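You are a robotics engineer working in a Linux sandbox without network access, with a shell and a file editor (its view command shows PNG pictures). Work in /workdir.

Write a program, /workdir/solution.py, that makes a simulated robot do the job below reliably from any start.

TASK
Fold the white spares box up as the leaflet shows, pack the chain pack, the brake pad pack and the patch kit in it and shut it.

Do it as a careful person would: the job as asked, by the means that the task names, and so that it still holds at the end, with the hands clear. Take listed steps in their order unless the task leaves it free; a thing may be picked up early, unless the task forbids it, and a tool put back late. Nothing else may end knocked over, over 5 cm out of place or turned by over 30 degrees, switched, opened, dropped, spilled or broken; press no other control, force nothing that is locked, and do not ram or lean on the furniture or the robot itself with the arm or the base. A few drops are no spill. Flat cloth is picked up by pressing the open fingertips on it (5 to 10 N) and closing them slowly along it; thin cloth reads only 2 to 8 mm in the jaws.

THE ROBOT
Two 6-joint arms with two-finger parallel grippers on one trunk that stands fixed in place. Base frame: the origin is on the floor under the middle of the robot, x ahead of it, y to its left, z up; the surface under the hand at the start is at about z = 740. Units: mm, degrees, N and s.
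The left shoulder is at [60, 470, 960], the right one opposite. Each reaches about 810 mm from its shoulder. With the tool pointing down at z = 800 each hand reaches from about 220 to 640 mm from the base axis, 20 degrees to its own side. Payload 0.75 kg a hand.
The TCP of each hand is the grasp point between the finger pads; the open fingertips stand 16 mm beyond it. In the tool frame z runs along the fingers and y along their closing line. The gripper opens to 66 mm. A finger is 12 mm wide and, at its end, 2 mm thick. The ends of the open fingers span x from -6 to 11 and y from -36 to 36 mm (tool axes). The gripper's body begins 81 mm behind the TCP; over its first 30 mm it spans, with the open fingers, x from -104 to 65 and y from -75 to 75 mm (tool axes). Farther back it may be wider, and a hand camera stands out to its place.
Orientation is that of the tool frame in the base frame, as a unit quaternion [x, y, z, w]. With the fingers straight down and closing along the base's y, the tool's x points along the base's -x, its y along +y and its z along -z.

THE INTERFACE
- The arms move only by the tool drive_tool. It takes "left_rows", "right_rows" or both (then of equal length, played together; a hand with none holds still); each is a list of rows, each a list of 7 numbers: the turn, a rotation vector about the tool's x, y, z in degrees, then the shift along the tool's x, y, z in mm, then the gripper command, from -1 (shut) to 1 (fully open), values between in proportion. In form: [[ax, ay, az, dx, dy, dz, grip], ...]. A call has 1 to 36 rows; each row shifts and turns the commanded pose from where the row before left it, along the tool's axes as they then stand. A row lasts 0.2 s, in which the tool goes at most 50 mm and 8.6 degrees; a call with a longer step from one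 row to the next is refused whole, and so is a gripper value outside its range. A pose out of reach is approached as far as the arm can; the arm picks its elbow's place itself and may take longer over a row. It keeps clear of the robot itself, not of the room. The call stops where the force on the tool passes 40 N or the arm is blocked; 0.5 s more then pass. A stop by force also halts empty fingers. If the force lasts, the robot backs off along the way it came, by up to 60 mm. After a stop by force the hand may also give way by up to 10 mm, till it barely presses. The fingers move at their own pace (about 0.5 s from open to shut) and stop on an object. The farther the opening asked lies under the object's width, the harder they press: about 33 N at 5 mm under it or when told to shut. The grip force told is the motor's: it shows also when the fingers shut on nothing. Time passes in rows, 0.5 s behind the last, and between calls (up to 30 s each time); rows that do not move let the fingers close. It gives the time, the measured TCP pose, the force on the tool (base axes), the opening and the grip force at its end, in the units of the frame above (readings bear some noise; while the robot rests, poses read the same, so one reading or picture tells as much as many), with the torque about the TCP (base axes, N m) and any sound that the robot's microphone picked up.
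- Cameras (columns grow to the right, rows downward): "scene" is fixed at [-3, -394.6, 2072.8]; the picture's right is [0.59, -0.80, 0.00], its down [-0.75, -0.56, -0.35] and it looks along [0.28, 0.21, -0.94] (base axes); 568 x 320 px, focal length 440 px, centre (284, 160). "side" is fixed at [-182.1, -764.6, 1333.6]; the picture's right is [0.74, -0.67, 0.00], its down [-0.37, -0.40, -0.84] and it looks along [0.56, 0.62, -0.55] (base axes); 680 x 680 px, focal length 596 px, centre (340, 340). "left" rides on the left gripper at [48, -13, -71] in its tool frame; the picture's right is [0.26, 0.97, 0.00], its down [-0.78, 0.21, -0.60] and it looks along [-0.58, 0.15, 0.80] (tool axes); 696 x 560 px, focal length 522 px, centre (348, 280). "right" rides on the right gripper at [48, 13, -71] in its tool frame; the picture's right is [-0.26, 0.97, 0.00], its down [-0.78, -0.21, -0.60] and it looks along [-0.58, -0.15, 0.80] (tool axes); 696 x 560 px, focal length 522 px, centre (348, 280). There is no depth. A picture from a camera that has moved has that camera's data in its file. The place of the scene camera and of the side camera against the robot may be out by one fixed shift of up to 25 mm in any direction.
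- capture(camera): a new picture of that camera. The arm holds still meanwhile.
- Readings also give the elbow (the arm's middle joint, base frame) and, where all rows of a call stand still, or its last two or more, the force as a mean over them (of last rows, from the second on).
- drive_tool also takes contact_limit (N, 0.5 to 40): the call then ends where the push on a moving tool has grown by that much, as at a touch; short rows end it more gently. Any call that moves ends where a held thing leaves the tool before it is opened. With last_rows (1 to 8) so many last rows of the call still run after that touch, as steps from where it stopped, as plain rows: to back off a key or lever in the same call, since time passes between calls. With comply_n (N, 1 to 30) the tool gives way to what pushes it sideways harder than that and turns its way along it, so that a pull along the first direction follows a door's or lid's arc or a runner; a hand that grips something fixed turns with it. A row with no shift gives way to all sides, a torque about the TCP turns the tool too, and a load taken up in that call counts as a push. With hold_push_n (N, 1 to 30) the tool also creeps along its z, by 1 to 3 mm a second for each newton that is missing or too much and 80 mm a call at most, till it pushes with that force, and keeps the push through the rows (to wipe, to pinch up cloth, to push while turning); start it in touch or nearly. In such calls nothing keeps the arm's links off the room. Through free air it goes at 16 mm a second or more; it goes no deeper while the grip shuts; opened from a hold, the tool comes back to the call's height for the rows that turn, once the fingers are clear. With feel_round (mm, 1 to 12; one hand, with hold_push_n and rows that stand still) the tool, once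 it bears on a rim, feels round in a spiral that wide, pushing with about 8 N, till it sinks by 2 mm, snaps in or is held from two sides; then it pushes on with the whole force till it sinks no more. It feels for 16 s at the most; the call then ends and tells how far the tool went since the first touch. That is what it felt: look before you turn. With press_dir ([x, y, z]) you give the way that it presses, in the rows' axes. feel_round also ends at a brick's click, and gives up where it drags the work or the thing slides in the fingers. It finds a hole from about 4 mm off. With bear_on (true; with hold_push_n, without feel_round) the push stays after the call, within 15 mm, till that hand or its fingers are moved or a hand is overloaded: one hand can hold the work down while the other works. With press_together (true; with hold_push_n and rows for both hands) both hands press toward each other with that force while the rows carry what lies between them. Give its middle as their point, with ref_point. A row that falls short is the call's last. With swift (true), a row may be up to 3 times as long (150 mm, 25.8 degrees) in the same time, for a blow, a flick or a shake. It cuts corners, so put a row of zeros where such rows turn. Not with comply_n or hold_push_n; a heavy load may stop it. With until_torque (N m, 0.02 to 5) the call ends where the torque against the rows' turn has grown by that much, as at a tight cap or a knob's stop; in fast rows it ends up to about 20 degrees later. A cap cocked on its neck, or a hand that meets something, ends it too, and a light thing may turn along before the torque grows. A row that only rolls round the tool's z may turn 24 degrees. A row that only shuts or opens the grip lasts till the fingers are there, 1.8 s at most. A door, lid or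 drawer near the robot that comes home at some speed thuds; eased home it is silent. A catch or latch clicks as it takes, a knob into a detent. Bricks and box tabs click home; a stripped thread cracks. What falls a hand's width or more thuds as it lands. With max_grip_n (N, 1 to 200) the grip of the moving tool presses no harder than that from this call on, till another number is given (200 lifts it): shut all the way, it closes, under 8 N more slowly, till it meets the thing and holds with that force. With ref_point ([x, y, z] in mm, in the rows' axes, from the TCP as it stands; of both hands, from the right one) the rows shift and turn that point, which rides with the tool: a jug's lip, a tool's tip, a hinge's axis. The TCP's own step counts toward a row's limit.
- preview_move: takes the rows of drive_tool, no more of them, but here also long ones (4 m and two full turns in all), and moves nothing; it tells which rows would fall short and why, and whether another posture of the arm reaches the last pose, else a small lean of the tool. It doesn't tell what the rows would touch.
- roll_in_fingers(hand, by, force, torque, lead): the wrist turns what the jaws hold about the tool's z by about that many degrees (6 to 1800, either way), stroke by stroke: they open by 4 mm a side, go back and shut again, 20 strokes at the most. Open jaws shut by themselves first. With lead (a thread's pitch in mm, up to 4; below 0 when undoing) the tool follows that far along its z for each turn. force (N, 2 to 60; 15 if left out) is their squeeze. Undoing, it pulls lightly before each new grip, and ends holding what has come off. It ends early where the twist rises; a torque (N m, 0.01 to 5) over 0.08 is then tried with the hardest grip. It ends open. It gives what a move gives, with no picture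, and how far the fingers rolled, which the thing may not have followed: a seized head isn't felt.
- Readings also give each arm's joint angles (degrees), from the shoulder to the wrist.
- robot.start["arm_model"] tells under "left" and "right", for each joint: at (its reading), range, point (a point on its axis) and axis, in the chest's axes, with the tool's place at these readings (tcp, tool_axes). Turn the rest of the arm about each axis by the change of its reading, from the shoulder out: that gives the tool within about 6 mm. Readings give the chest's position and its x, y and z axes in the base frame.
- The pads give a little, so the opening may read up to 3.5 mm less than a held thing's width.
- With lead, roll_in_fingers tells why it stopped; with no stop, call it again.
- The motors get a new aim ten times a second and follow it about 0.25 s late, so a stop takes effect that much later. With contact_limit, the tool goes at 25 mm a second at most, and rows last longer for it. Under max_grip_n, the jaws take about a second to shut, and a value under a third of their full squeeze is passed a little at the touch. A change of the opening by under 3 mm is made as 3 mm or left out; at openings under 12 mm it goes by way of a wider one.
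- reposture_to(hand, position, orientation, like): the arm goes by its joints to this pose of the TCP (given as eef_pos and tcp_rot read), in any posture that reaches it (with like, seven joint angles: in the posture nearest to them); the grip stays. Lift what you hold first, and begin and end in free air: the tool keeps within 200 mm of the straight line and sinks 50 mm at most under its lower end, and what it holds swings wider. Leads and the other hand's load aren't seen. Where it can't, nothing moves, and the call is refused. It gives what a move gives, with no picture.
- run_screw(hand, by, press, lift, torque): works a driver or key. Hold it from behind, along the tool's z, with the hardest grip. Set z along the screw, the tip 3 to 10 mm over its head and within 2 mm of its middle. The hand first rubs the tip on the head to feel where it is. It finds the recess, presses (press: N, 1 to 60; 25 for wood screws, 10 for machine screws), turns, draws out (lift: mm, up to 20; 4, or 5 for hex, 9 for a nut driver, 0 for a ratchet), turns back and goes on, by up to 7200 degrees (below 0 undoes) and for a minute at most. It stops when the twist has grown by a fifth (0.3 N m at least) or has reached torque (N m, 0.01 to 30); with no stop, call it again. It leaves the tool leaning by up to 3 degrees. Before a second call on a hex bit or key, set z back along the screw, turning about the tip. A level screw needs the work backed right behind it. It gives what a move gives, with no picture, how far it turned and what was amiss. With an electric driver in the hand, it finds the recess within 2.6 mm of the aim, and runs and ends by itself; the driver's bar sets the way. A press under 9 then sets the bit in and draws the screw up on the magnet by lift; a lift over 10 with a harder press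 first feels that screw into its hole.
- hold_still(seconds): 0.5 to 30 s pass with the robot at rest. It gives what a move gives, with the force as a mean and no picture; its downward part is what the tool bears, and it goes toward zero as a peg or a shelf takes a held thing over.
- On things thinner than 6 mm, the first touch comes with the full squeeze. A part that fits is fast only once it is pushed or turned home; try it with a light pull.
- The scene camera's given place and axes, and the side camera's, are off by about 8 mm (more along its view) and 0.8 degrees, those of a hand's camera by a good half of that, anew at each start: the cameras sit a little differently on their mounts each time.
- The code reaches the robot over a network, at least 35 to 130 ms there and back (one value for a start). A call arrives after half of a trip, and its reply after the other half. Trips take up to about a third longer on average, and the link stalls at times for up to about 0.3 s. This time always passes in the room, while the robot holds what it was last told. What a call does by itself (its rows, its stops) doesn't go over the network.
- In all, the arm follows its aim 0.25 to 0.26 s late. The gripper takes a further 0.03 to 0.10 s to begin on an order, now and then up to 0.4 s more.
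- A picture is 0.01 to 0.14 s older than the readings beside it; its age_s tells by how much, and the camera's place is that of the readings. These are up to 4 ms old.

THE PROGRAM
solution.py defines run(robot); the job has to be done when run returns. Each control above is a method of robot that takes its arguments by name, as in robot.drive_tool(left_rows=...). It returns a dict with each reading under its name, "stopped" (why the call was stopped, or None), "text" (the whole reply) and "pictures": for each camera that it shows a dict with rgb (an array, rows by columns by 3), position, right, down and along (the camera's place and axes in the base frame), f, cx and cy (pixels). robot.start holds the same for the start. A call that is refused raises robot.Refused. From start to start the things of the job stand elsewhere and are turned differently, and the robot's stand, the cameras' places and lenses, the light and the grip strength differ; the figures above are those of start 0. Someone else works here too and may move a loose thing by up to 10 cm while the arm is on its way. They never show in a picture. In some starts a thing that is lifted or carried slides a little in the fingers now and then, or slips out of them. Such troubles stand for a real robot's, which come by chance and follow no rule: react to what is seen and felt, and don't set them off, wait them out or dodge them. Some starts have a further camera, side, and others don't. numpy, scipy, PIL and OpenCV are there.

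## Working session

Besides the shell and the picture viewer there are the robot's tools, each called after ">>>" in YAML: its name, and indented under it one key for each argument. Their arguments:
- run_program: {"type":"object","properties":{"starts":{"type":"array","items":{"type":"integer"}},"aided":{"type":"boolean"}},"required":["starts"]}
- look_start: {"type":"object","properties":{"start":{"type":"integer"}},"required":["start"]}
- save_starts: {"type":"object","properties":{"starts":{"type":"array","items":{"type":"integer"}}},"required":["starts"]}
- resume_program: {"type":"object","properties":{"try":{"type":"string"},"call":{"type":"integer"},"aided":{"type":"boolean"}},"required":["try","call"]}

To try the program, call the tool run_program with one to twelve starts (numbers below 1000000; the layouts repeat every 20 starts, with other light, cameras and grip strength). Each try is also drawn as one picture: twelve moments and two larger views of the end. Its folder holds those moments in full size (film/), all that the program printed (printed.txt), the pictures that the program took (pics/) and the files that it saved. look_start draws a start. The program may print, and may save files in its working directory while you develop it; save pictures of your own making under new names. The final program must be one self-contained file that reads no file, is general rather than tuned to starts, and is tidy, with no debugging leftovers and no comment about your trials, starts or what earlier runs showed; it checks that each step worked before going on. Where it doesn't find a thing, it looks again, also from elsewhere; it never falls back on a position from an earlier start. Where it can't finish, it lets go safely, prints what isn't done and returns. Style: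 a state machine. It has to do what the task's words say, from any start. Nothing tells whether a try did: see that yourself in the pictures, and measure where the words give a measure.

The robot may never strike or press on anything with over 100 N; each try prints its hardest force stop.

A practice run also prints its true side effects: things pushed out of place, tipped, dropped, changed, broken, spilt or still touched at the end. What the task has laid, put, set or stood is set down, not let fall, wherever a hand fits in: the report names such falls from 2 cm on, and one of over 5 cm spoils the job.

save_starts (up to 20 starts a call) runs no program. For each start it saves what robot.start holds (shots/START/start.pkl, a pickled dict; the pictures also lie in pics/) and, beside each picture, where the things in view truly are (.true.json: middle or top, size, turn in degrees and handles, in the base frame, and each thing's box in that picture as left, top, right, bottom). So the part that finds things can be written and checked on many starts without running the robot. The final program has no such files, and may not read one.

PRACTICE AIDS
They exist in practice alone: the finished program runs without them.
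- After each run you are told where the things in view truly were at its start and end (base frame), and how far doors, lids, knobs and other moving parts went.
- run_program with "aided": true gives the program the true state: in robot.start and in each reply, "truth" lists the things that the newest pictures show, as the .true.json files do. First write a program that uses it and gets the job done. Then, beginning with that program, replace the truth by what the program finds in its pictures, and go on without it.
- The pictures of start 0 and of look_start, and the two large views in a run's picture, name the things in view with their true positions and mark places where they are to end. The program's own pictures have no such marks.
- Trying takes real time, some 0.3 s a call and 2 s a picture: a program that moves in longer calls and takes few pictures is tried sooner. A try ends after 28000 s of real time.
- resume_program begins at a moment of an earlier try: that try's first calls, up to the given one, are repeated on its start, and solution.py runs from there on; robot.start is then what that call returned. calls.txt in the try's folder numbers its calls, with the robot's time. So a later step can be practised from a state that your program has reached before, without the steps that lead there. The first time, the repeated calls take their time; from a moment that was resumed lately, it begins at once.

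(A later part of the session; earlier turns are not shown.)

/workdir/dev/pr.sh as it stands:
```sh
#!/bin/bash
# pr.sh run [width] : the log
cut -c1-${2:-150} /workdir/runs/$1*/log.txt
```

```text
truly, at the start (base frame, mm): white spares box middle [361.0, -261.0, 741.0], turned -177.0 degrees; chain pack middle [453.0, 100.0, 759.0], turned -79.0 degrees; white spares box inside top [362.0, -263.0, 743.0], turned -177.0 degrees; brake pad pack middle [366.0, 85.0, 758.0], turned -82.0 degrees; patch kit middle [282.0, 71.0, 758.0], turned -85.0 degrees; white spares box back wall middle [368.0, -369.0, 741.0], turned to -0.0 degrees (shut 90.0, open 0.0); spares board middle [366.0, 85.0, 744.0], turned -80.0 degrees; white spares box left back ear middle [491.0, -361.0, 741.0], turned to 0.0 degrees (shut 90.0, open 0.0); white spares box left side middle [484.0, -254.0, 741.0], turned to 0.0 degrees (shut 90.0, open 0.0); white spares box right back ear middle [245.0, -375.0, 741.0], turned to 0.0 degrees (shut 90.0, open 0.0); white spares box lid middle [374.0, -472.0, 741.0], turned to 0.0 degrees (shut 90.0, open 0.0); white spares box right side middle [239.0, -268.0, 741.0], turned to 0.0 degrees (shut 90.0, open 0.0); white spares box front wall middle [355.0, -153.0, 741.0], turned to -0.0 degrees (shut 90.0, open 0.0); white spares box left lid wing middle [486.0, -468.0, 741.0], turned to 0.0 degrees (shut 90.0, open 0.0); white spares box right lid wing middle [262.0, -482.0, 741.0], turned to 0.0 degrees (shut 90.0, open 0.0); white spares box left front ear middle [478.0, -146.0, 741.0], turned to -0.0 degrees (shut 90.0, open 0.0)
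truly, at the end (base frame, mm): white spares box middle [348.0, -128.0, 741.0], turned 177.0 degrees; chain pack middle [407.0, -132.0, 753.0], turned -93.0 degrees; white spares box inside top [348.0, -130.0, 743.0], turned 177.0 degrees; brake pad pack middle [297.0, -118.0, 752.0], turned -92.0 degrees; patch kit middle [349.0, -120.0, 752.0], turned -93.0 degrees; white spares box back wall middle [344.0, -211.0, 768.0], turned to 87.8 degrees (shut 90.0, open 0.0); white spares box right back ear middle [277.0, -203.0, 768.0], turned to 89.7 degrees (shut 90.0, open 0.0); white spares box left back ear middle [412.0, -210.0, 768.0], turned to 89.5 degrees (shut 90.0, open 0.0); spares board middle [366.0, 85.0, 744.0], turned -80.0 degrees; white spares box lid middle [348.0, -135.0, 791.0], turned to 94.6 degrees (shut 90.0, open 0.0); white spares box right lid wing middle [260.0, -128.0, 771.0], turned to 101.1 degrees (shut 90.0, open 0.0); white spares box right side middle [252.0, -123.0, 768.0], turned to 89.7 degrees (shut 90.0, open 0.0); white spares box wall top middle [353.0, -50.0, 795.0], turned to 87.9 degrees (shut 90.0, open 0.0); white spares box left lid wing middle [439.0, -137.0, 771.0], turned to 91.9 degrees (shut 90.0, open 0.0); white spares box left side middle [445.0, -133.0, 768.0], turned to 89.9 degrees (shut 90.0, open 0.0); white spares box right front ear middle [285.0, -46.0, 768.0], turned to 89.6 degrees (shut 90.0, open 0.0)
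truly, parts that move: white spares box back wall turns from 90 (shut) to 0 (open) degrees: -0 at the start, -1 to 90.5 on the way, 87.8 at the end; white spares box left back ear turns from 90 (shut) to 0 (open) degrees: 0 at the start, -27.8 to 158.3 on the way, 89.5 at the end; white spares box left side turns from 90 (shut) to 0 (open) degrees: 0 at the start, 0 to 148 on the way, 89.9 at the end; white spares box right back ear turns from 90 (shut) to 0 (open) degrees: 0 at the start, -22.2 to 159 on the way, 89.7 at the end; white spares box lid turns from 90 (shut) to 0 (open) degrees: 0 at the start, -0.6 to 94.6 on the way, 94.6 at the end; white spares box right side turns from 90 (shut) to 0 (open) degrees: 0 at the start, 0 to 145.7 on the way, 89.7 at the end; white spares box front wall turns from 90 (shut) to 0 (open) degrees: -0 at the start, -4.8 to 90.5 on the way, 89.5 at the end; white spares box left lid wing turns from 90 (shut) to 0 (open) degrees: 0 at the start, 0 to 155 on the way, 91.9 at the end
The box is folded, packed and shut.

start 230: the program ran to its end; ended at 1423 s after 608 calls; force stops 0; side effects: none; picture: runs/121_start230/film.png
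truly, at the start (base frame, mm): white spares box middle [368.0, -241.0, 741.0], turned -161.0 degrees; chain pack middle [449.0, 78.0, 759.0], turned -106.0 degrees; white spares box inside top [368.0, -242.0, 743.0], turned -161.0 degrees; brake pad pack middle [365.0, 105.0, 758.0], turned -109.0 degrees; patch kit middle [284.0, 130.0, 758.0], turned -113.0 degrees; white spares box front wall middle [333.0, -138.0, 741.0], turned to -0.0 degrees (shut 90.0, open 0.0); white spares box wall top middle [323.0, -110.0, 741.0], turned to -0.0 degrees (shut 90.0, open 0.0); white spares box inner wall middle [314.0, -82.0, 741.0], turned to -0.0 degrees (shut 90.0, open 0.0); white spares box right front ear middle [217.0, -178.0, 741.0], turned to -0.0 degrees (shut 90.0, open 0.0); spares board middle [365.0, 105.0, 744.0], turned -107.0 degrees; white spares box left front ear middle [450.0, -100.0, 741.0], turned to -0.0 degrees (shut 90.0, open 0.0); white spares box right side middle [251.0, -280.0, 741.0], turned to 0.0 degrees (shut 90.0, open 0.0); white spares box left side middle [484.0, -201.0, 741.0], turned to 0.0 degrees (shut 90.0, open 0.0); white spares box back wall middle [402.0, -343.0, 741.0], turned to -0.0 degrees (shut 90.0, open 0.0); white spares box right back ear middle [286.0, -382.0, 741.0], turned to 0.0 degrees (shut 90.0, open 0.0); white spares box left back ear middle [519.0, -303.0, 741.0], turned to 0.0 degrees (shut 90.0, open 0.0)
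truly, at the end (base frame, mm): white spares box middle [351.0, -125.0, 741.0], turned 178.0 degrees; chain pack middle [406.0, -128.0, 753.0], turned -93.0 degrees; white spares box inside top [351.0, -126.0, 743.0], turned 178.0 degrees; brake pad pack middle [298.0, -117.0, 752.0], turned -91.0 degrees; patch kit middle [352.0, -117.0, 752.0], turned -92.0 degrees; white spares box back wall middle [348.0, -207.0, 768.0], turned to 87.8 degrees (shut 90.0, open 0.0); white spares box right back ear middle [280.0, -200.0, 768.0], turned to 89.5 degrees (shut 90.0, open 0.0); white spares box left back ear middle [415.0, -206.0, 768.0], turned to 89.5 degrees (shut 90.0, open 0.0); spares board middle [365.0, 105.0, 744.0], turned -107.0 degrees; white spares box lid middle [350.0, -132.0, 792.0], turned to 94.3 degrees (shut 90.0, open 0.0); white spares box right lid wing middle [260.0, -126.0, 771.0], turned to 92.8 degrees (shut 90.0, open 0.0); white spares box right side middle [254.0, -121.0, 768.0], turned to 89.7 degrees (shut 90.0, open 0.0); white spares box wall top middle [354.0, -46.0, 795.0], turned to 84.9 degrees (shut 90.0, open 0.0); white spares box left lid wing middle [442.0, -133.0, 771.0], turned to 92.0 degrees (shut 90.0, open 0.0); white spares box left side middle [447.0, -128.0, 768.0], turned to 89.7 degrees (shut 90.0, open 0.0); white spares box right front ear middle [286.0, -44.0, 768.0], turned to 89.6 degrees (shut 90.0, open 0.0)
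truly, parts that move: white spares box front wall turns from 90 (shut) to 0 (open) degrees: -0 at the start, -0.7 to 90.5 on the way, 89.5 at the end; white spares box wall top turns from 90 (shut) to 0 (open) degrees: -0 at the start, -0.1 to 137.7 on the way, 84.9 at the end; white spares box inner wall turns from 90 (shut) to 0 (open) degrees: -0 at the start, -0.1 to 108.7 on the way, 94.3 at the end; white spares box right front ear turns from 90 (shut) to 0 (open) degrees: -0 at the start, -19.3 to 149.8 on the way, 89.6 at the end; white spares box left front ear turns from 90 (shut) to 0 (open) degrees: -0 at the start, -28.6 to 150.3 on the way, 89.6 at the end; white spares box right side turns from 90 (shut) to 0 (open) degrees: 0 at the start, 0 to 144.7 on the way, 89.7 at the end; white spares box left side turns from 90 (shut) to 0 (open) degrees: 0 at the start, 0 to 148.5 on the way, 89.7 at the end; white spares box back wall turns from 90 (shut) to 0 (open) degrees: -0 at the start, -1 to 90.6 on the way, 87.8 at the end
The box is folded, packed and shut.
```

```bash
cd /workdir && cat dev/final.sh && ls dev && wc -l dev/[a-h]_*.py && ls -d */ | head -50
```

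```text
#!/bin/bash
# the final program: the parts without their development lines
cd /workdir/dev; cat [a-h]_*.py | grep -v '#dev$' > ../solution.py; python3 -m py_compile ../solution.py; python3 lint.py
a_geom.py
b_vision.py
b_wpacks.py
base0.py
bench.py
build.sh
c_motion.py
clear.py
clear2.py
crops.py
d_sight.py
dbg.py
e1.py
e2.py
e3.py
e4.py
e5.py
e6.py
e7.py
e_hinge.py
f_folds.py
final.sh
final_v1.py.txt
fitblank.py
fitfinger.py
fresh.py
g_pack.py
h_job.py
heal.py
kin.py
lib1.py
lint.py
mont.py
old_b_vision_c10.py.txt
old_b_vision_c8.py.txt
old_d_sight_c8.py.txt
old_f_folds_c7.py.txt
p_arm.py
p_look.py
p_look2.py
peek.py.txt
picsat.py
pr.sh
rawlook.py
replay.py
s1.py
s2.py
scan.py
sol_109.py.txt
sub.py
t1.py
t2.py
t_err.py
t_err2.py
t_err3.py
t_kp.py
t_kp2.py
t_kp3.py
t_lag.py
t_lag2.py
t_start.py
thumbs.py
util.py
v1
x1.py
x2.py
x3.py
y0.py
y1.py
y2.py
z.py
z_drops.py.txt
zoom.py
   242 dev/a_geom.py
   311 dev/b_vision.py
    78 dev/b_wpacks.py
   249 dev/c_motion.py
   246 dev/d_sight.py
   102 dev/e_hinge.py
   479 dev/f_folds.py
   166 dev/g_pack.py
   248 dev/h_job.py
  2121 total
__pycache__/
dev/
pics/
runs/
shots/
start0/
tmp/
```

```bash
cd /workdir && ls runs | tail -15; for s in 227 229; do echo == $s; dev/pr.sh 121_start$s 200 | grep -n -E '!!|setback|again|not ' | head -30; done
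```

```text
116_start218
117_start218
118_start218
119_start214
120_start214
121_start221
121_start222
121_start223
121_start224
121_start225
121_start226
121_start227
121_start228
121_start229
121_start230
== 227
63:589  >  | chl1.13 [5. 0. 0.] -0 chl1.16 [5. 1. 0.] -0 err [ 3.2 -0.7  2.1] g51.5 chr0.96 [7. 1. 0.] -0 brl1.23 [5. 1. 0.] 0 brl1.27 [5. 1. 0.] 0 (left the tool) g0.0N0 !! the brake pad pack is not squ
64:608  >  | brr1.09 [7. 4. 0.] 0 brl1.02 [5. 2. 0.] 0 brl1.27 [6. 2. 0.] -1 (left the tool) g28.3N0 !! the brake pad pack is not squarely between the fingers
== 229
```

```bash
cd /workdir && dev/final.sh && wc solution.py && cp solution.py dev/final_v2.py.txt && sed -n 1,330p solution.py
```

```text
2083 lines; 1 over 130; longest 134
  2082  12880 105768 solution.py
"""Folds a roll-end mailer box from its flat blank, packs three spares in it and shuts it.

A hinged model of the blank is fitted to the edges in the pictures, together with the offsets of the arms' joints.
Each crease is bent well past its right angle and held there, since card springs back. The state machine, Job,
checks the fitted box before each step and repeats what has not worked.
"""
import copy
import re
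from collections import Counter
from itertools import product

import cv2
import numpy as np
from scipy.ndimage import map_coordinates
from scipy.spatial.transform import Rotation


# ---------------------------------------------------------------- geometry

def vec(*values):
    return np.array(values, float)


EX, EY, EZ = np.eye(3)
BENCH = 740.0


def unit(v):
    v = np.asarray(v, float)
    return v / np.maximum(np.linalg.norm(v, axis=-1, keepdims=True), 1e-9)


def cos(degrees):
    return np.cos(np.radians(degrees))


def sin(degrees):
    return np.sin(np.radians(degrees))


def wrap(degrees):
    return (degrees + 180) % 360 - 180


def rot(axis, degrees):
    x, y, z = axis
    k = np.array([[0, -z, y], [z, 0, -x], [-y, x, 0]])
    return np.eye(3) + sin(degrees) * k + (1 - cos(degrees)) * k @ k


def from_rotvec(v):
    return rot(unit(v), np.linalg.norm(v))


def to_rotvec(R):
    return Rotation.from_matrix(R).as_rotvec(degrees=True)


def frame(z, y):
    """The tool's axes for fingers that point along z and close along y."""
    z = unit(z)
    y = unit(np.asarray(y, float) - z * np.dot(y, z))
    return np.column_stack([np.cross(y, z), y, z])


DOWN = frame(-EZ, EY)


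# ---------------------------------------------------------------- the arms

HANDS = ("left", "right")
MIRROR = {"left": -1, "right": 1}
SHOULDER = {"left": vec(60, 470, 960), "right": vec(60, -470, 960)}
UPPER_ARM, FOREARM, HAND = vec(59.55, 0, 300), 300.0, 199.75
FLANGE_TO_TOOL = np.array([[0, 0, 1], [0, 1, 0], [-1, 0, 0]], float)
JOINT_MIN, JOINT_MAX = vec(-175, -104, 2, -175, -105, -175), vec(175, 70, 178, 175, 126, 175)
TIP = vec(2.5, 0, 16.6)
FULL_GAP = 66.0


def chain(hand, q):
    """The tool's pose, and a point and the axis of each joint."""
    s = MIRROR[hand]
    waist = rot(EZ, s * q[0])
    upper = waist @ rot(EY, q[1])
    fore = upper @ rot(EY, q[2] - 90)
    rolled = fore @ rot(EX, s * q[3])
    bent = rolled @ rot(EY, q[4])
    elbow = SHOULDER[hand] + upper @ UPPER_ARM
    wrist = elbow + fore[:, 0] * FOREARM
    points = np.array([SHOULDER[hand], SHOULDER[hand], elbow, wrist, wrist, wrist])
    axes = np.array([s * EZ, waist[:, 1], waist[:, 1], s * fore[:, 0], rolled[:, 1], s * bent[:, 0]])
    return wrist + bent[:, 0] * HAND, bent @ rot(EX, s * q[5]) @ FLANGE_TO_TOOL, points, axes


def joints_for(hand, p, R, near=None):
    """The joint angles for a tool pose, with the wrist turned like `near` if given; None out of reach."""
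    s = MIRROR[hand]
    flange = R @ FLANGE_TO_TOOL.T
    d = p - flange[:, 0] * HAND - SHOULDER[hand]
    out, reach, upper = np.hypot(d[0], d[1]), np.linalg.norm(d), np.linalg.norm(UPPER_ARM)
    c = (upper ** 2 + reach ** 2 - FOREARM ** 2) / (2 * upper * reach)
    if abs(c) > 1:
        return None
    rise = np.arctan2(d[2], out) + np.arccos(c)
    waist = np.degrees(np.arctan2(d[1], d[0]))
    shoulder = np.degrees(np.arctan2(UPPER_ARM[2], UPPER_ARM[0]) - rise)
    pitch = -np.degrees(np.arctan2(d[2] - upper * np.sin(rise), out - upper * np.cos(rise)))
    M = (rot(EZ, waist) @ rot(EY, pitch)).T @ flange
    roll, bend, spin = np.degrees([np.arctan2(M[1, 0], -M[2, 0]), np.arccos(np.clip(M[0, 0], -1, 1)),
                                   np.arctan2(M[0, 1], M[0, 2])])
    arm = (s * waist, shoulder, pitch + 90 - shoulder)
    postures = (vec(*arm, s * roll, bend, s * spin), vec(*arm, wrap(s * roll + 180), -bend, wrap(s * spin + 180)))
    q = postures[0] if near is None else min(postures, key=lambda c: abs(wrap(c[3] - near[3])))
    return q if (q >= JOINT_MIN).all() and (q <= JOINT_MAX).all() else None


def jacobian(hand, q):
    """The TCP's shift (mm) and the tool's turn (degrees) for a degree of each joint."""
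    p, _, points, axes = chain(hand, q)
    return np.vstack([np.radians(np.cross(axes, p - points)).T, axes.T])


def cuboid(xs, ys, zs):
    return np.array([(x, y, z) for x in xs for y in ys for z in zs], float)


def gripper_parts(hand, gap):
    """Convex parts of a gripper as corner points in its tool frame."""
    tip = cuboid((-2.3, 7.4), (0, 1.6), (16.6,))
    waist = cuboid((-20, 18), (4.7, 22.5), (-32,))
    heel = cuboid((-25, 28), (6, 28), (-42, -73))
    parts = [(np.vstack(ends) + (0, gap / 2, 0)) * (1, side, 1)
             for side in (-1, 1) for ends in ((tip, waist), (waist, heel))]
    return parts + [cuboid((-26, 22), (-76, 76), (-80, -101)),
                    cuboid((22, 65), MIRROR[hand] * vec(1, 25), (-66, -92)),
                    cuboid((-105, -30), (-25, 25), (-88, -132)),
                    cuboid((-32, 28), (-28, 28), (-101, -225))]


def arm_parts(hand, q):
    """Convex parts of an arm behind its gripper, in the base frame."""
    _, _, points, _ = chain(hand, q)
    ball = np.vstack([np.eye(3), -np.eye(3), cuboid(*[(-0.6, 0.6)] * 3)])
    foot = SHOULDER[hand] - 120 * EZ
    links = ((foot, points[1], 95), (points[1], points[2], 75), (points[2], points[3], 52))
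    return [np.vstack([a + radius * ball, b + radius * ball]) for a, b, radius in links]


# ---------------------------------------------------------------- the box
# Box frame: origin under the middle of the base, u across, v toward the rolled front wall, w up.

CARD = 3.0
HALF_U, HALF_V, WALL, RIM = 96.5, 81.5, 53.3, 6.6
EAR_V, FLAP_V = 78.2, -288.0


def symmetric(half):
    return half + [(-u, v) for u, v in reversed(half)]


def make_panels():
    """name: (parent, a point on its crease, the crease's axis, outline in the flat blank)."""
    panels = {
        "base": (None, (0, 0), EX, symmetric([(96.5, -81.5), (96.5, 81.5)])),
        "front": ("base", (0, 81.5), EX, symmetric([(97.8, 81.5), (97.8, 134.8)])),
        "rim": ("front", (0, 134.8), EX, symmetric([(94.3, 134.8), (94.3, 141.4)])),
        "inner": ("rim", (0, 141.4), EX, symmetric([(94.2, 141.4), (91.4, 193.5), (71, 193.5), (68, 196.4),
                                                    (38, 196.4), (35, 193.5)])),
        "back": ("base", (0, -81.5), -EX, symmetric([(96.5, -134.5), (96.5, -81.5)])),
        "lid": ("back", (0, -134.5), -EX, symmetric([(92.5, -288), (92.5, -134.5)])),
        "flap": ("lid", (0, -288), -EX, symmetric([(76, -334), (88.2, -288)]))}
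    wing = [(92.5, -282.3), (137.7, -264.8), (137.7, -191), (125.5, -168), (114.4, -153), (101.4, -143), (92.5, -140)]
    side = [(96.5, -78.2), (150, -78.2), (150, 78.2), (96.5, 78.2)]
    ear = [(99, 78.2), (148.3, 78.2), (148.3, 118.8), (138.2, 139), (99, 139)]
    for name, s in (("far", 1), ("near", -1)):
        def mirrored(outline, t=1):
            return [(s * u, t * v) for u, v in outline][::s * t]
        panels[name + " side"] = ("base", (s * 96.5, 0), -s * EY, mirrored(side))
        panels[name + " front ear"] = (name + " side", (s * 124, 78.2), EX, mirrored(ear))
        panels[name + " back ear"] = (name + " side", (s * 124, -78.2), -EX, mirrored(ear, -1))
        panels[name + " wing"] = ("lid", (s * 92.5, -211), -s * EY, mirrored(wing))
    return {name: (parent, vec(*point, CARD / 2), axis, np.array(outline, float))
            for name, (parent, point, axis, outline) in panels.items()}


PANELS = make_panels()
CREASES = [name for name in PANELS if name != "base"]
SLOTS = [np.array([(s * 53.3 + du, v) for du, v in ((-18.2, 73.3), (-18.2, 77.6), (18.2, 77.6), (18.2, 73.3))])
         for s in (-1, 1)]


class Box:
    """The box's pose and the angle of each crease."""
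    POSE = ["x", "y", "z", "roll", "pitch", "yaw"]

    def __init__(self, **values):
        self.values = {**dict.fromkeys(self.POSE + CREASES, 0.0), "z": BENCH, **values}
        v = self.values
        self.origin = vec(v["x"], v["y"], v["z"])
        self.R = from_rotvec((v["roll"], v["pitch"], 0)) @ rot(EZ, v["yaw"])
        self.u, self.v = self.R[:, 0], self.R[:, 1]
        self.placed = {"base": (self.R, self.origin)}
        for name in CREASES:
            parent, point, axis, _ = PANELS[name]
            R, t = self.placed[parent]
            turn = rot(axis, v[name])
            self.placed[name] = (R @ turn, R @ (point - turn @ point) + t)

    def __getitem__(self, name):
        return self.values[name]

    def but(self, changes):
        return Box(**{**self.values, **changes})

    def at(self, u, v, w=0.0, panel="base"):
        """Where a point of the flat blank is now."""
        R, t = self.placed[panel]
        return R @ vec(u, v, w) + t

    def crease(self, name):
        parent, point, axis, _ = PANELS[name]
        R, t = self.placed[parent]
        return R @ point + t, R @ axis


def creases_of(name):
    """The two creases of the front wall's rim lie so close together that they are worked as one."""
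    return ("rim", "inner") if name == "inner" else (name,)


def ears_of(side):
    return [name for name in CREASES if PANELS[name][0] == side]


def bend(box, name):
    return sum(box[crease] for crease in creases_of(name))


def middle_of(box, panel):
    outline = PANELS[panel][3]
    return box.at(*(outline.min(0) + outline.max(0)) / 2, CARD, panel)


# ---------------------------------------------------------------- pictures

def sample(image, pixels, order=1):
    return map_coordinates(image, [pixels[..., 1] - 0.5, pixels[..., 0] - 0.5], order=order, cval=np.nan)


class View:
    """A picture with its camera's pose, which is uncertain by `doubt` (mm, degrees) about `pivot`."""

    def __init__(self, picture, R, position, doubt, pivot=None):
        self.rgb = picture["rgb"].astype(np.float32)
        self.f, self.centre = picture["f"], vec(picture["cx"], picture["cy"])
        self.R0, self.position0 = R, np.asarray(position, float)
        self.pivot = self.position0 if pivot is None else pivot
        self.doubt = np.repeat(np.asarray(doubt, float), 3)
        self.hidden = np.zeros(self.rgb.shape[:2], np.float32)
        red, self.light = (cv2.GaussianBlur(np.log(self.rgb[..., k] + 25), (0, 0), 0.8) for k in (0, 2))
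        self.card = 1.4 * (self.light - 0.75 * red)          # even in shade, card is bluer than the bench
        self.correct(np.zeros(6))

    def correct(self, error):
        self.error = error
        turn = from_rotvec(error[3:])
        self.R = turn @ self.R0
        self.position = self.pivot + turn @ (self.position0 - self.pivot) + error[:3]

    def project(self, points):
        c = (points - self.position) @ self.R
        return self.centre + self.f * c[..., :2] / np.maximum(c[..., 2:], 1.0)

    def hide(self, parts, margin):
        """Marks what these convex parts cover."""
        mask = np.zeros(self.hidden.shape, np.uint8)
        for part in parts:
            depth = (part - self.position) @ self.R[:, 2] - 8
            ahead, behind = np.flatnonzero(depth > 0), np.flatnonzero(depth <= 0)
            if len(ahead):
                cuts = [part[i] + (part[j] - part[i]) * depth[i] / (depth[i] - depth[j]) for i in ahead for j in behind]
                pixels = self.project(np.vstack([part[ahead], *cuts])).clip(-2e4, 2e4)
                cv2.fillConvexPoly(mask, cv2.convexHull(pixels.astype(np.int32)), 1)
        self.hidden = np.maximum(self.hidden, cv2.dilate(mask, np.ones((2 * margin + 1,) * 2, np.uint8)))

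    def shows(self, pixels):
        return sample(self.hidden, pixels, 0) == 0


def edge_peaks(image, pixels, normals, reach, polarity):
    """The three strongest steps along each normal: their offsets and strengths."""
    offsets = np.arange(-reach - 1, reach + 1.1, 0.5 if reach < 12 else 1.0)
    step = offsets[1] - offsets[0]
    slope = np.gradient(sample(image, pixels[:, None] + normals[:, None] * offsets[:, None]), step, axis=1)
    slope = np.nan_to_num(np.where(polarity[:, None] == 0, abs(slope), slope * polarity[:, None]))
    before, here, after = slope[:, :-2], slope[:, 1:-1], slope[:, 2:]
    peaks = np.where((here > before) & (here >= after) & (here > 0), here, 0)
    best = np.argsort(-peaks, axis=1)[:, :3]
    before, here, after, strength = (np.take_along_axis(a, best, 1) for a in (before, here, after, peaks))
    shift = 0.5 * (before - after) / np.minimum(before - 2 * here + after, -1e-9)
    return offsets[1:-1][best] + step * shift.clip(-1, 1), strength


# ---------------------------------------------------------------- where a hand's camera really sits

MOUNT = {hand: (frame(vec(-0.5772, -0.153 * s, 0.8021), vec(-0.7753, -0.2057 * s, -0.5971)), vec(48.1, 12.7 * s, -70.7))
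         for hand, s in MIRROR.items()}
FINGER_EDGES = [((5.8, 0.18, 16.68), (-0.7, 0.08, 16.48)), ((7.8, 3.1, 14.7), (13.7, 14.7, -13.3)),
                ((-3.1, 0.3, 14.0), (-14.7, 3.5, -18.6))]


def find_mount(hand, picture, gap):
    """The camera's pose in the tool frame, from the outlines of the open fingers, and the share that fits."""
    t = np.linspace(0, 1, 12)[:, None]
    points = np.vstack([np.add(a, np.subtract(b, a) * t) for a, b in FINGER_EDGES]) + (0, gap / 2, 0)
    along = np.repeat([unit(np.subtract(b, a)) for a, b in FINGER_EDGES], len(t), 0)
    points, along = (np.vstack([a * (1, -1, 1), a]) for a in (points, along))
    view = View(picture, *MOUNT[hand], (3.5, 0.4))
    bright = cv2.GaussianBlur(np.log(view.rgb.max(2) + 25), (0, 0), 0.8)
    pixels = view.project(points)
    middles = np.repeat(pixels.reshape(2, -1, 2).mean(1), len(points) // 2, 0)
    normals = unit((view.project(points + 0.1 * along) - pixels)[:, ::-1] * (-1, 1))
    normals *= np.sign(((pixels - middles) * normals).sum(1))[:, None]
    coarse = cv2.GaussianBlur(bright, (0, 0), 2.5)
    shifts = cuboid(*[np.arange(-12, 12.1, 1.0)] * 3)
    tried = view.project(points[::2] - shifts[:, None])
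    steps = np.nan_to_num(sample(coarse, tried + 4 * normals[::2]) - sample(coarse, tried - 4 * normals[::2]))
    view.correct(np.r_[shifts[np.tanh(3 * steps).sum(1).argmax()], 0, 0, 0])
    for reach in (10, 5, 3):
```

```bash
cd /workdir && dev/pr.sh 121_start227 700 | sed -n 58,72p; cat dev/g_pack.py | grep -v '#dev$'
```

```text
525 carry  > x=342 yaw=-2 FS=91 |
544 lift_  > y=-124 back=20  f19
553 raise  > back=42  90,13,67/y-124 [-3. -0.]
555  > y=-119 |
== packs @559 t=1305
589  >  | chl1.13 [5. 0. 0.] -0 chl1.16 [5. 1. 0.] -0 err [ 3.2 -0.7  2.1] g51.5 chr0.96 [7. 1. 0.] -0 brl1.23 [5. 1. 0.] 0 brl1.27 [5. 1. 0.] 0 (left the tool) g0.0N0 !! the brake pad pack is not squarely between the fingers
608  >  | brr1.09 [7. 4. 0.] 0 brl1.02 [5. 2. 0.] 0 brl1.27 [6. 2. 0.] -1 (left the tool) g28.3N0 !! the brake pad pack is not squarely between the fingers
== shut @649 t=1448 brr1.06 [5. 4. 0.] -1 brl1.07 [5. 2. 0.] -0 brl1.28 [5. 2. 0.] -1 err [0.9 0.5 1.7] g46.8 brr1.25 [6. 2. 0.] -0 pal1.16 [4. 2. 0.] -1 pal1.16 [6. 3. 0.] 0 err [0.3 0.2 1.6] g35.4 par1.17 [5. 2. 0.] 0 chr1.02 [6. 3. 0.] 0 brr1.22 [5. 3. 0.] 1 par1.17 [5. 2. 0.] 0
666 shut_  > back=86 rim=86 inner=93 lid=95 flap=85 | 1:90,69,67/y-119  2:86,74,108/y-119 3:86,87,121/y-122 4:86,95,85/y-122 merits 318 204 202 199 248
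== done @670 t=1528
x=344 y=-122 yaw=-3 FS=91 FBE=90 back=88 FFE=90 front=90 rim=86 FW=91 inner=93 lid=95 NW=92 flap=85 NBE=90 NFE=90 NS=90


# ---------------------------------------------------------------- packing

BERTHS = {"chain pack": (54, 0), "brake pad pack": (-56, 8), "patch kit": (-2, 8)}
GRIP_DEPTH, GENTLE = 11, 12
OVER_WALLS = BENCH + 92         # with the fingertips this high, a held pack passes over the box's walls
FINGER_ROOM = vec(76, 56)       # this far from the box's middle a finger reaches the floor without touching a wall
GOOD_FIT = 0.66


def gripping(pack, tilt, gap, toward, **options):
    """The left hand across a pack's width, leaning along it toward this side, its larger camera underneath."""
    along = pack.R[:, 0] * np.sign(pack.R[:, 0] @ toward)
    return Pose(pack.foot + (pack.size[2] - GRIP_DEPTH) * EZ, frame(-along * sin(tilt) - EZ * cos(tilt), np.cross(EZ, along)),
                gap, **options)


class Packing:
    """Finding the packs and moving them with the left hand, while the right one looks on."""

    def __init__(self, folds):
        self.folds, self.lookout, self.body, self.sight = folds, folds.lookout, folds.body, folds.sight
        self.arm = folds.arms["left"]

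    def in_box_frame(self, points):
        return ((points - self.sight.box.origin) @ self.sight.box.R)[..., :2]

    def over_floor(self, point):
        return (abs(self.in_box_frame(point)) < (HALF_U, HALF_V)).all()

    def seen_in(self, view, name, on_its_side=False):
        spot = spot_pack(view, name)
        if spot is None:
            return None
        within = self.over_floor(spot)
        size = PACKS[name][[0, 2, 1]] if on_its_side else PACKS[name]
        pack = fit_pack(view, name, size, spot, (FLOOR, FLOOR + 19)[:2 - on_its_side] if within else (BOARD, BENCH))
        return pack if pack.score > GOOD_FIT - 0.08 * on_its_side else None

    def find(self, name):
        """Looks for a pack with the scene camera and then closely, from several sides if need be."""
        spot = spot_pack(self.sight.view("scene"), name)
        spots = [] if spot is None else [(spot, turn) for turn in (0, 40, -40)]
        spots += [(vec(x, y, BOARD + 70), 0) for y in (100, 260, -80) for x in (430, 310)]
        standing = []
        for spot, turn in spots:
            guess = Pack(PACKS[name], vec(*spot[:2], BOARD), 90 + turn)
            if self.lookout.go("left", [gripping(guess, tilt, FULL_GAP, EY).shifted((spot[2] - BOARD + 110) * EZ)
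                                        for tilt in (25, 15, 35, 45)]):
                view = self.sight.view("left")
                pack = self.seen_in(view, name)
                if pack:
                    return pack
                standing.append(self.seen_in(view, name, on_its_side=True))
        if any(standing):
            pack = max(filter(None, standing), key=lambda pack: pack.score)
            room = self.sight.box.origin if self.over_floor(pack.foot) else vec(400, 150, BENCH)
            self.drag(pack, 40 * pack.R[:, 1] * np.sign(pack.R[:, 1] @ (room - pack.foot)) - 6 * EZ)
            raise Setback(f"the {name} stood on its side")
        raise Setback(f"the {name} is not to be seen")

    def drag(self, pack, shift):
        """Pulls a pack along by pressing on its top, the box held by its rim. One that stands on its side tips over."""
        box, top, within = self.sight.box, pack.foot + pack.size[2] * EZ, self.over_floor(pack.foot)
        if within:
            hand, R = "right", frame(box.v * sin(10) - EZ * cos(10), box.u)
            rim = Pose(box.at(0, HALF_V - RIM / 2, WALL + CARD), frame(-box.v * sin(42) - EZ * cos(42), -box.u), 30)
            self.body.travel("left", rim.shifted(70 * EZ), SAFE)
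            self.folds.press("left", rim, 8)
        else:
            hand, R = "left", min((leaning("left", top, tilt) for tilt in (15, 22, 30, 38)),
                                  key=lambda R: self.arm.strain([Pose(top + 90 * EZ, R, 8)]))
        self.body.travel(hand, Pose(top + 15 * EZ, R, 8), self.sight.headroom())
        self.body.work(hand, Pose(top, R, 8, push=-9 * EZ, pace=5),
                       Pose(top + shift, R, 8, push=6 * unit(shift) - 8 * EZ, pace=8),
                       Pose(top + shift + 8 * EZ, R, 8, pace=5), Pose(top + shift + 90 * EZ, R, 8))
        if within:
            self.lookout.stand_by("right")
            self.folds.lift_off("left")

    def setting_down(self, name, tilt):
        """The hand's pose at a berth. Next to a side wall the pack is tipped, to keep the outer finger off the wall."""
        box, size, (u, v) = self.sight.box, PACKS[name], BERTHS[name]
        level = gripping(Pack(size, box.at(u, v, CARD), box["yaw"] + 90), tilt, size[1], box.v)
        side = np.sign(u) * (abs(u) > 40)
        edge, turn = box.at(u - side * size[1] / 2, v, CARD), rot(box.v, -15 * side)
        return Pose(edge + turn @ (level.tip() - edge), turn @ level.R, size[1], grip=0)

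    def pick(self, name):
        """Takes a pack in the way that suits its berth. Returns the hand's pose and its tilt."""
        pack = self.find(name)
        for _ in range(3):
            gap = min(FULL_GAP, pack.size[1] + (9 if self.over_floor(pack.foot) else 18))
            toward = unit(SHOULDER["left"] - pack.foot) + EY
            cost, tilt = min((t + sum(self.arm.strain([pose.shifted(80 * EZ), pose]) for pose in (
                gripping(pack, t, gap, toward), self.setting_down(name, t))), t) for t in (22, 28, 34))
            fingers = self.in_box_frame(np.array([gripping(pack, tilt, gap, toward).tip(finger) for finger in (1, -1)]))
            if self.over_floor(pack.foot) and (cost == np.inf or (abs(fingers) > FINGER_ROOM + (pack.foot[2] - FLOOR) / 2).any()):
                self.drag(pack, 30 * unit((self.sight.box.origin - pack.foot) * (1, 1, 0)))
                raise Setback(f"the {name} lay where the fingers don't get at it")
            self.body.travel("left", gripping(pack, tilt, gap, toward).shifted(80 * EZ), SAFE)
            again = self.seen_in(self.sight.view("left"), name) or self.find(name)
            moved, pack = np.linalg.norm(again.foot - pack.foot), again
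            if moved < 20:
                break
        pose = gripping(pack, tilt, gap, toward, pace=10)
        self.body.move("left", pose.shifted(25 * EZ), pose)
        self.body.grip("left", Pose(pose.tip(), pose.R, gap, grip=0), force=GENTLE)
        self.check_grip(name)
        return Pose(pose.tip(), pose.R, pack.size[1], grip=0), tilt

    def holds(self, name):
        return -5 < self.arm.gap - PACKS[name][1] < 3 and self.arm.squeeze > 3

    def check_grip(self, name):
        if not self.holds(name):
            raise Setback(f"the {name} is not squarely between the fingers")

    def hover(self, name, pose):
        self.body.travel("left", pose.shifted((OVER_WALLS - pose.tip()[2]) * EZ), OVER_WALLS)
        self.check_grip(name)

    def set_down(self, down):
        self.body.move("left", down.shifted(68 * EZ), down.shifted(22 * EZ, 12))
        self.body.work("left", down.shifted(-0.5 * EZ, 6))
        released = Pose(down.tip(), down.R, down.gap + 5, grip=down.gap + 5)
        self.body.work("left", released, released)
        self.sight.stirred(1.5, 0.7)
        self.body.move("left", backed_off(released, 20, 8), backed_off(released, 20).shifted(70 * EZ))

    def pack(self, name):
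        """Puts a pack in its berth, or back where it lay if the box isn't where it should be."""
        taken, tilt = self.pick(name)
        try:
            self.body.work("left", taken.shifted((OVER_WALLS - taken.tip()[2]) * EZ, 15))
            self.check_grip(name)
            self.hover(name, self.setting_down(name, tilt))
            self.sight.stirred(2, 1)
            if not self.sight.look("right"):
                raise Setback("the box is not where it was")
            self.set_down(self.setting_down(name, tilt))
        except (Setback, self.body.robot.Refused):
            if self.holds(name):
                self.arm.aim = Pose(self.arm.aim.tip(), self.arm.aim.R, taken.gap, grip=0)
                self.hover(name, taken)
                self.set_down(taken)
            raise

    def packed(self, name, leeway=np.inf):
        """Whether a hand's camera shows this pack on the box's floor near its berth, clear of the wings and the flap to come."""
        def lies_well(camera):
            pack = self.seen_in(self.sight.view(camera), name)
            if pack is None or pack.foot[2] > FLOOR + 5:
                return False
            corners = self.in_box_frame(pack.corners())
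            clear = (corners > (-88, -77)).all() and (corners < (88, 69)).all()
            return clear and abs(corners[:, 0].mean() - BERTHS[name][0]) < leeway
        box = self.sight.box
        above = [Pose(box.at(0, v, 165), frame(-box.v * sin(28) - EZ * cos(28), -box.u), FULL_GAP) for v in (0, 30, 60)]
        return lies_well("right") or (self.lookout.go("left", above) and lies_well("left"))
```

```bash
cd /workdir && cat dev/h_job.py | grep -v '#dev$'
```

```text
# ---------------------------------------------------------------- the job

SIDES = {"far side": (392, 22), "near side": (404, 14)}                          # the box's x for folding each, and its slack
EARS = {"far front ear": (78, 150, -42), "near front ear": (78, 150, 76),        # least angle, angle to turn it to,
        "far back ear": (88, 158, 76), "near back ear": (88, 158, 76)}           # and where the left hand is out of the way
WINGS = {"far wing": -18, "near wing": 6}                                        # the box's yaw for folding each
STEPS = {"survey": "find the blank", "sides": "fold the side walls up", "ears": "turn the ears in",
         "rim": "crease the front wall", "front": "roll the front wall and lock its tabs",
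         "wings": "fold the lid's wings", "flap": "fold the lid's flap", "lid": "raise the back wall and the lid",
         "packs": "pack the three spares", "shut": "shut the box"}
MOST_TURNS, MOST_SETBACKS = 50, 15


class Job:
    """The state machine. A state checks the box; it either names the next state, or acts once and is run again."""

    def __init__(self, robot):
        self.robot, self.body = robot, Body(robot)
        self.sight = Sight(self.body)
        self.lookout = Lookout(self.body, self.sight)
        self.folds = Folds(self.lookout)
        self.packing = Packing(self.folds)
        self.state, self.turns, self.setbacks, self.tries = "survey", Counter(), Counter(), Counter()
        self.unsure, self.moves, self.held_at, self.in_box = False, 0, None, []

    def run(self):
        while self.state != "done" and self.turns[self.state] < MOST_TURNS and self.setbacks[self.state] < MOST_SETBACKS:
            self.turns[self.state] += 1
            try:
                if self.unsure:
                    self.lookout.inspect()
                self.unsure = self.state not in ("survey", "packs")
                following = getattr(self, self.state)()
                if following:
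                    self.state, self.unsure = following, False
            except (Setback, self.robot.Refused, ValueError) as trouble:
                print(f"Trying again to {STEPS[self.state]}: {trouble}")
                self.setbacks[self.state] += 1
                self.moves = -isinstance(trouble, OutOfReach)
                self.recover()
        self.clear_away()
        if self.state != "done":
            print("Not done:", "; ".join(list(STEPS.values())[list(STEPS).index(self.state):]) + ".")
        elif not self.folds.tabs_home():
            print("The box is folded, packed and shut, but a tab of its front wall was not heard to click home.")
        else:
            print("The box is folded, packed and shut.")

    def recover(self):
        """Draws the hands back and doubts what was believed. One that holds the box down waits till the other is aside."""
        holding = set(self.lookout.pressing)
        hands = sorted(HANDS, key=lambda hand: hand in holding)
        self.lookout.pressing.clear()
        self.unsure = self.state != "survey"
        self.sight.stirred(10, 3)
        for _ in range(2):
            hands = [hand for hand in hands if not self.drew_back(hand, aside=bool(holding - {hand}))]

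    def drew_back(self, hand, aside):
        here = self.body.arms[hand].pose()
        loose = Pose(here.tip(), here.R, here.gap, grip=min(FULL_GAP, here.gap + 15))
        try:
            if here.tip()[2] < self.sight.headroom() - 10:
                self.body.work(hand, loose, backed_off(loose, 50), backed_off(loose, 50).shifted(50 * EZ), max_grip_n=200)
            self.body.anchor(hand)
            if aside:
                self.lookout.stand_by(hand)
        except (Setback, self.robot.Refused):
            return False
        return True

    def clear_away(self):
        if self.lookout.pressing:
            self.recover()
        for hand in HANDS:
            try:
                self.lookout.stand_by(hand)
            except (Setback, self.robot.Refused):
                self.recover()

    def moved_to(self, x, y, yaw, slack):
        """Moves the box toward a place if it lies too far from it, and tells whether it had to."""
        box = self.sight.box
        goal = box.but({"x": x, "y": y, "yaw": yaw})
        misses = {panel: np.linalg.norm((middle_of(goal, panel) - middle_of(box, panel))[:2]) for panel in ("lid", "front")}
        patience = np.interp(self.moves, (-1, 0, 1, 7), (0.3, 1, 1, 3))
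        if max(np.linalg.norm(goal.origin - box.origin) / slack, abs(wrap(yaw - box["yaw"])) / max(5, slack / 5)) < patience:
            self.moves = 0
            return False
        self.moves, self.unsure = self.moves + 1, True
        if max(box[side] for side in SIDES) > 55:
            self.folds.carry(x, y, yaw)
        else:
            leading = "lid" if y < box["y"] else "front"
            panel = leading if misses[leading] > 30 else max(misses, key=misses.get)
            self.folds.shove(panel, middle_of(goal, panel))
        return True

    def survey(self):
        self.lookout.survey()
        return "sides"

    def low_side(self, allowance=0):
        """A side wall that stands too low and can still be bent further, since its ears aren't turned in."""
        box = self.sight.box
        return next((side for side in SIDES if box[side] + allowance < 85 - 3 * max(0, self.tries[side] - 1) ** 2
                     and max(box[ear] for ear in ears_of(side)) < 45), None)

    def open_ear(self, allowance=0):
        return next((ear for ear in EARS if self.sight.box[ear] + allowance < EARS[ear][0] and self.tries[ear] < 4), None)

    def sides(self):
        box, side = self.sight.box, self.low_side()
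        if side is None:
            return "ears"
        if self.moved_to(SIDES[side][0], -222, 0, SIDES[side][1]):
            return None
        if box[side] < 36:
            self.folds.thumb_stroke(side)
        elif box[side] < 55:
            self.folds.fold_over(side, 120)
        else:
            self.folds.pinch_and_lean(side, 15)
            self.tries[side] += 1
        return None

    def ears(self):
        ear, sagged = self.open_ear(), self.low_side(4)
        if "left" in self.lookout.pressing and (sagged or ear is None or EARS[ear][2] != self.held_at):
            self.folds.lift_off("left")
        if sagged or ear is None:
            return "sides" if sagged else "rim"
        _, goal, self.held_at = EARS[ear]
        if "left" not in self.lookout.pressing:
            self.lookout.stand_by("left")
            if self.moved_to(370, -246, 0, 15):
                return None
            self.lookout.stand_by("right")
            self.folds.hold_down((self.held_at, 182), "inner")
        self.folds.fold_ear(ear, goal + 4 * self.tries[ear])
        self.tries[ear] += 1
        return None

    def rim(self):
        """Bends the front wall's three creases while it lies flat, so that it rolls over by itself when it is raised."""
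        box, folds = self.sight.box, self.folds
        rolled = bend(box, "inner") > 80
        if rolled and box["front"] > 25:
            return "front"
        if bend(box, "inner") < 20 and self.open_ear(10):
            return "ears"
        self.lookout.stand_by("left")
        if self.moved_to(370, -246, 0, 25):
            return None
        if bend(box, "inner") < 9:
            folds.thumb_stroke("inner")
        elif rolled:
            folds.thumb_stroke("front")
        else:
            first = bend(box, "inner") < 36
            folds.pin(*(((0, 115), "front", 0, (25, 18), 20) if first else ((0, -10), "base", 36, (26, 18))))
            folds.lever_inner_wall(*((100, -42) if first else (160, 0)))
            folds.lift_off("right")
        return None

    def front(self):
        rolled = self.sight.box["front"] > 80 and bend(self.sight.box, "inner") > 150
        if self.folds.tabs_home() or (rolled and self.tries["tabs"] >= 2):
            return "wings"
        if self.moved_to(340, -128, -3, 10):
            return None
        if rolled:
            self.tries["tabs"] += 1
            self.folds.press_tabs_again()
        else:
            self.folds.roll_front()
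        return None

    def crease_lid_panel(self, name, goals):
        if self.sight.box[name] < 36:
            self.folds.thumb_stroke(name)
        else:
            self.folds.fold_over(name, np.interp(self.tries[name], (0, 1, 5), goals))
            self.tries[name] += 1

    def wings(self):
        wing = next((wing for wing in WINGS if self.sight.box[wing] < 88.5 - self.tries[wing] // 2), None)
        if wing is None:
            return "flap"
        if not self.moved_to(400, -140, WINGS[wing], 25):
            self.crease_lid_panel(wing, (158, 159, 172))
        return None

    def flap(self):
        if self.sight.box["flap"] > 66 - self.tries["flap"] // 2:
            return "lid"
        if not self.moved_to(380, -140, 0, 30):
            self.crease_lid_panel("flap", (126, 124, 138))
        return None

    def lid(self):
        box, holding = self.sight.box, "left" in self.lookout.pressing
        if box["back"] + box["lid"] > 33:
            return self.folds.lift_off("left") if holding else "packs"
        if not holding:
            if self.moved_to(345, -125, -3, 12):
                return None
            self.lookout.stand_by("right")
            self.folds.hold_down((0, 20), "base")
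        if box["back"] + box["lid"] < max(3, 15 - 6 * self.tries["lid"]):
            self.folds.lift_lid()
            self.tries["lid"] += 1
        else:
            self.folds.raise_lid()
        return None

    def packs(self):
        name = next((name for name in BERTHS if name not in self.in_box), None)
        if name is None:
            self.in_box = [name for name in BERTHS if self.packing.packed(name)]
            return "shut" if len(self.in_box) == len(BERTHS) else None
        if self.moved_to(345, -125, -3, 25):
            return None
        self.lookout.stand_by("right")
        if self.tries[name] and self.packing.packed(name, 13 if self.tries[name] < 6 else np.inf):
            self.in_box.append(name)
        else:
            self.tries[name] += 1
            self.packing.pack(name)
        return None

    def shut(self):
        """The lower the lid lies, the flatter a flap would have to be that has stayed outside the front wall."""
        box = self.sight.box
        swing = box["back"] + box["lid"]
        if box["back"] > 80 and swing > 172 and box["flap"] > np.interp(swing, (172, 178), (55, 30)):
            return "done"
        self.lookout.stand_by("left")
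        if box["lid"] > 35 or not self.moved_to(345, -125, -3, 45):
            self.folds.shut_lid()
        return None


def run(robot):
    Job(robot).run()
```

```bash
cd /workdir && ls runs/121_start227 | head -20; sed -n '578,612p' runs/121_start227/calls.txt | cut -c1-220
```

```text
calls.txt
ck_done.pkl
ck_ears.pkl
ck_flap.pkl
ck_front.pkl
ck_lid.pkl
ck_packs.pkl
ck_rim.pkl
ck_shut.pkl
ck_sides.pkl
ck_turned.pkl
ck_wings.pkl
film
film.png
log.txt
look_003.pkl
look_006.pkl
look_008.pkl
look_010.pkl
look_012.pkl
578 1340.3 s drive_tool
579 1340.3 s capture
580 1342.7 s drive_tool
581 1342.7 s capture
582 1344.7 s drive_tool
583 1345.5 s drive_tool
584 1346.5 s hold_still
585 1348.9 s drive_tool
586 1349.6 s drive_tool
587 1351.2 s drive_tool
588 1351.9 s reposture_to
589 1352.7 s reposture_to
590 1360.2 s drive_tool
591 1360.3 s capture
592 1360.4 s capture
593 1362.7 s drive_tool
594 1362.7 s capture
595 1370.7 s drive_tool
596 1372.9 s drive_tool
597 1372.9 s capture
598 1373.2 s capture
599 1376.5 s drive_tool
600 1376.6 s capture
601 1379.0 s drive_tool
602 1379.0 s capture
603 1381.0 s drive_tool
604 1382.3 s drive_tool
605 1384.0 s drive_tool
606 1385.6 s drive_tool
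607 1386.3 s reposture_to
608 1387.1 s reposture_to
609 1394.7 s drive_tool
610 1394.7 s capture
611 1394.8 s capture
612 1396.2 s drive_tool
```

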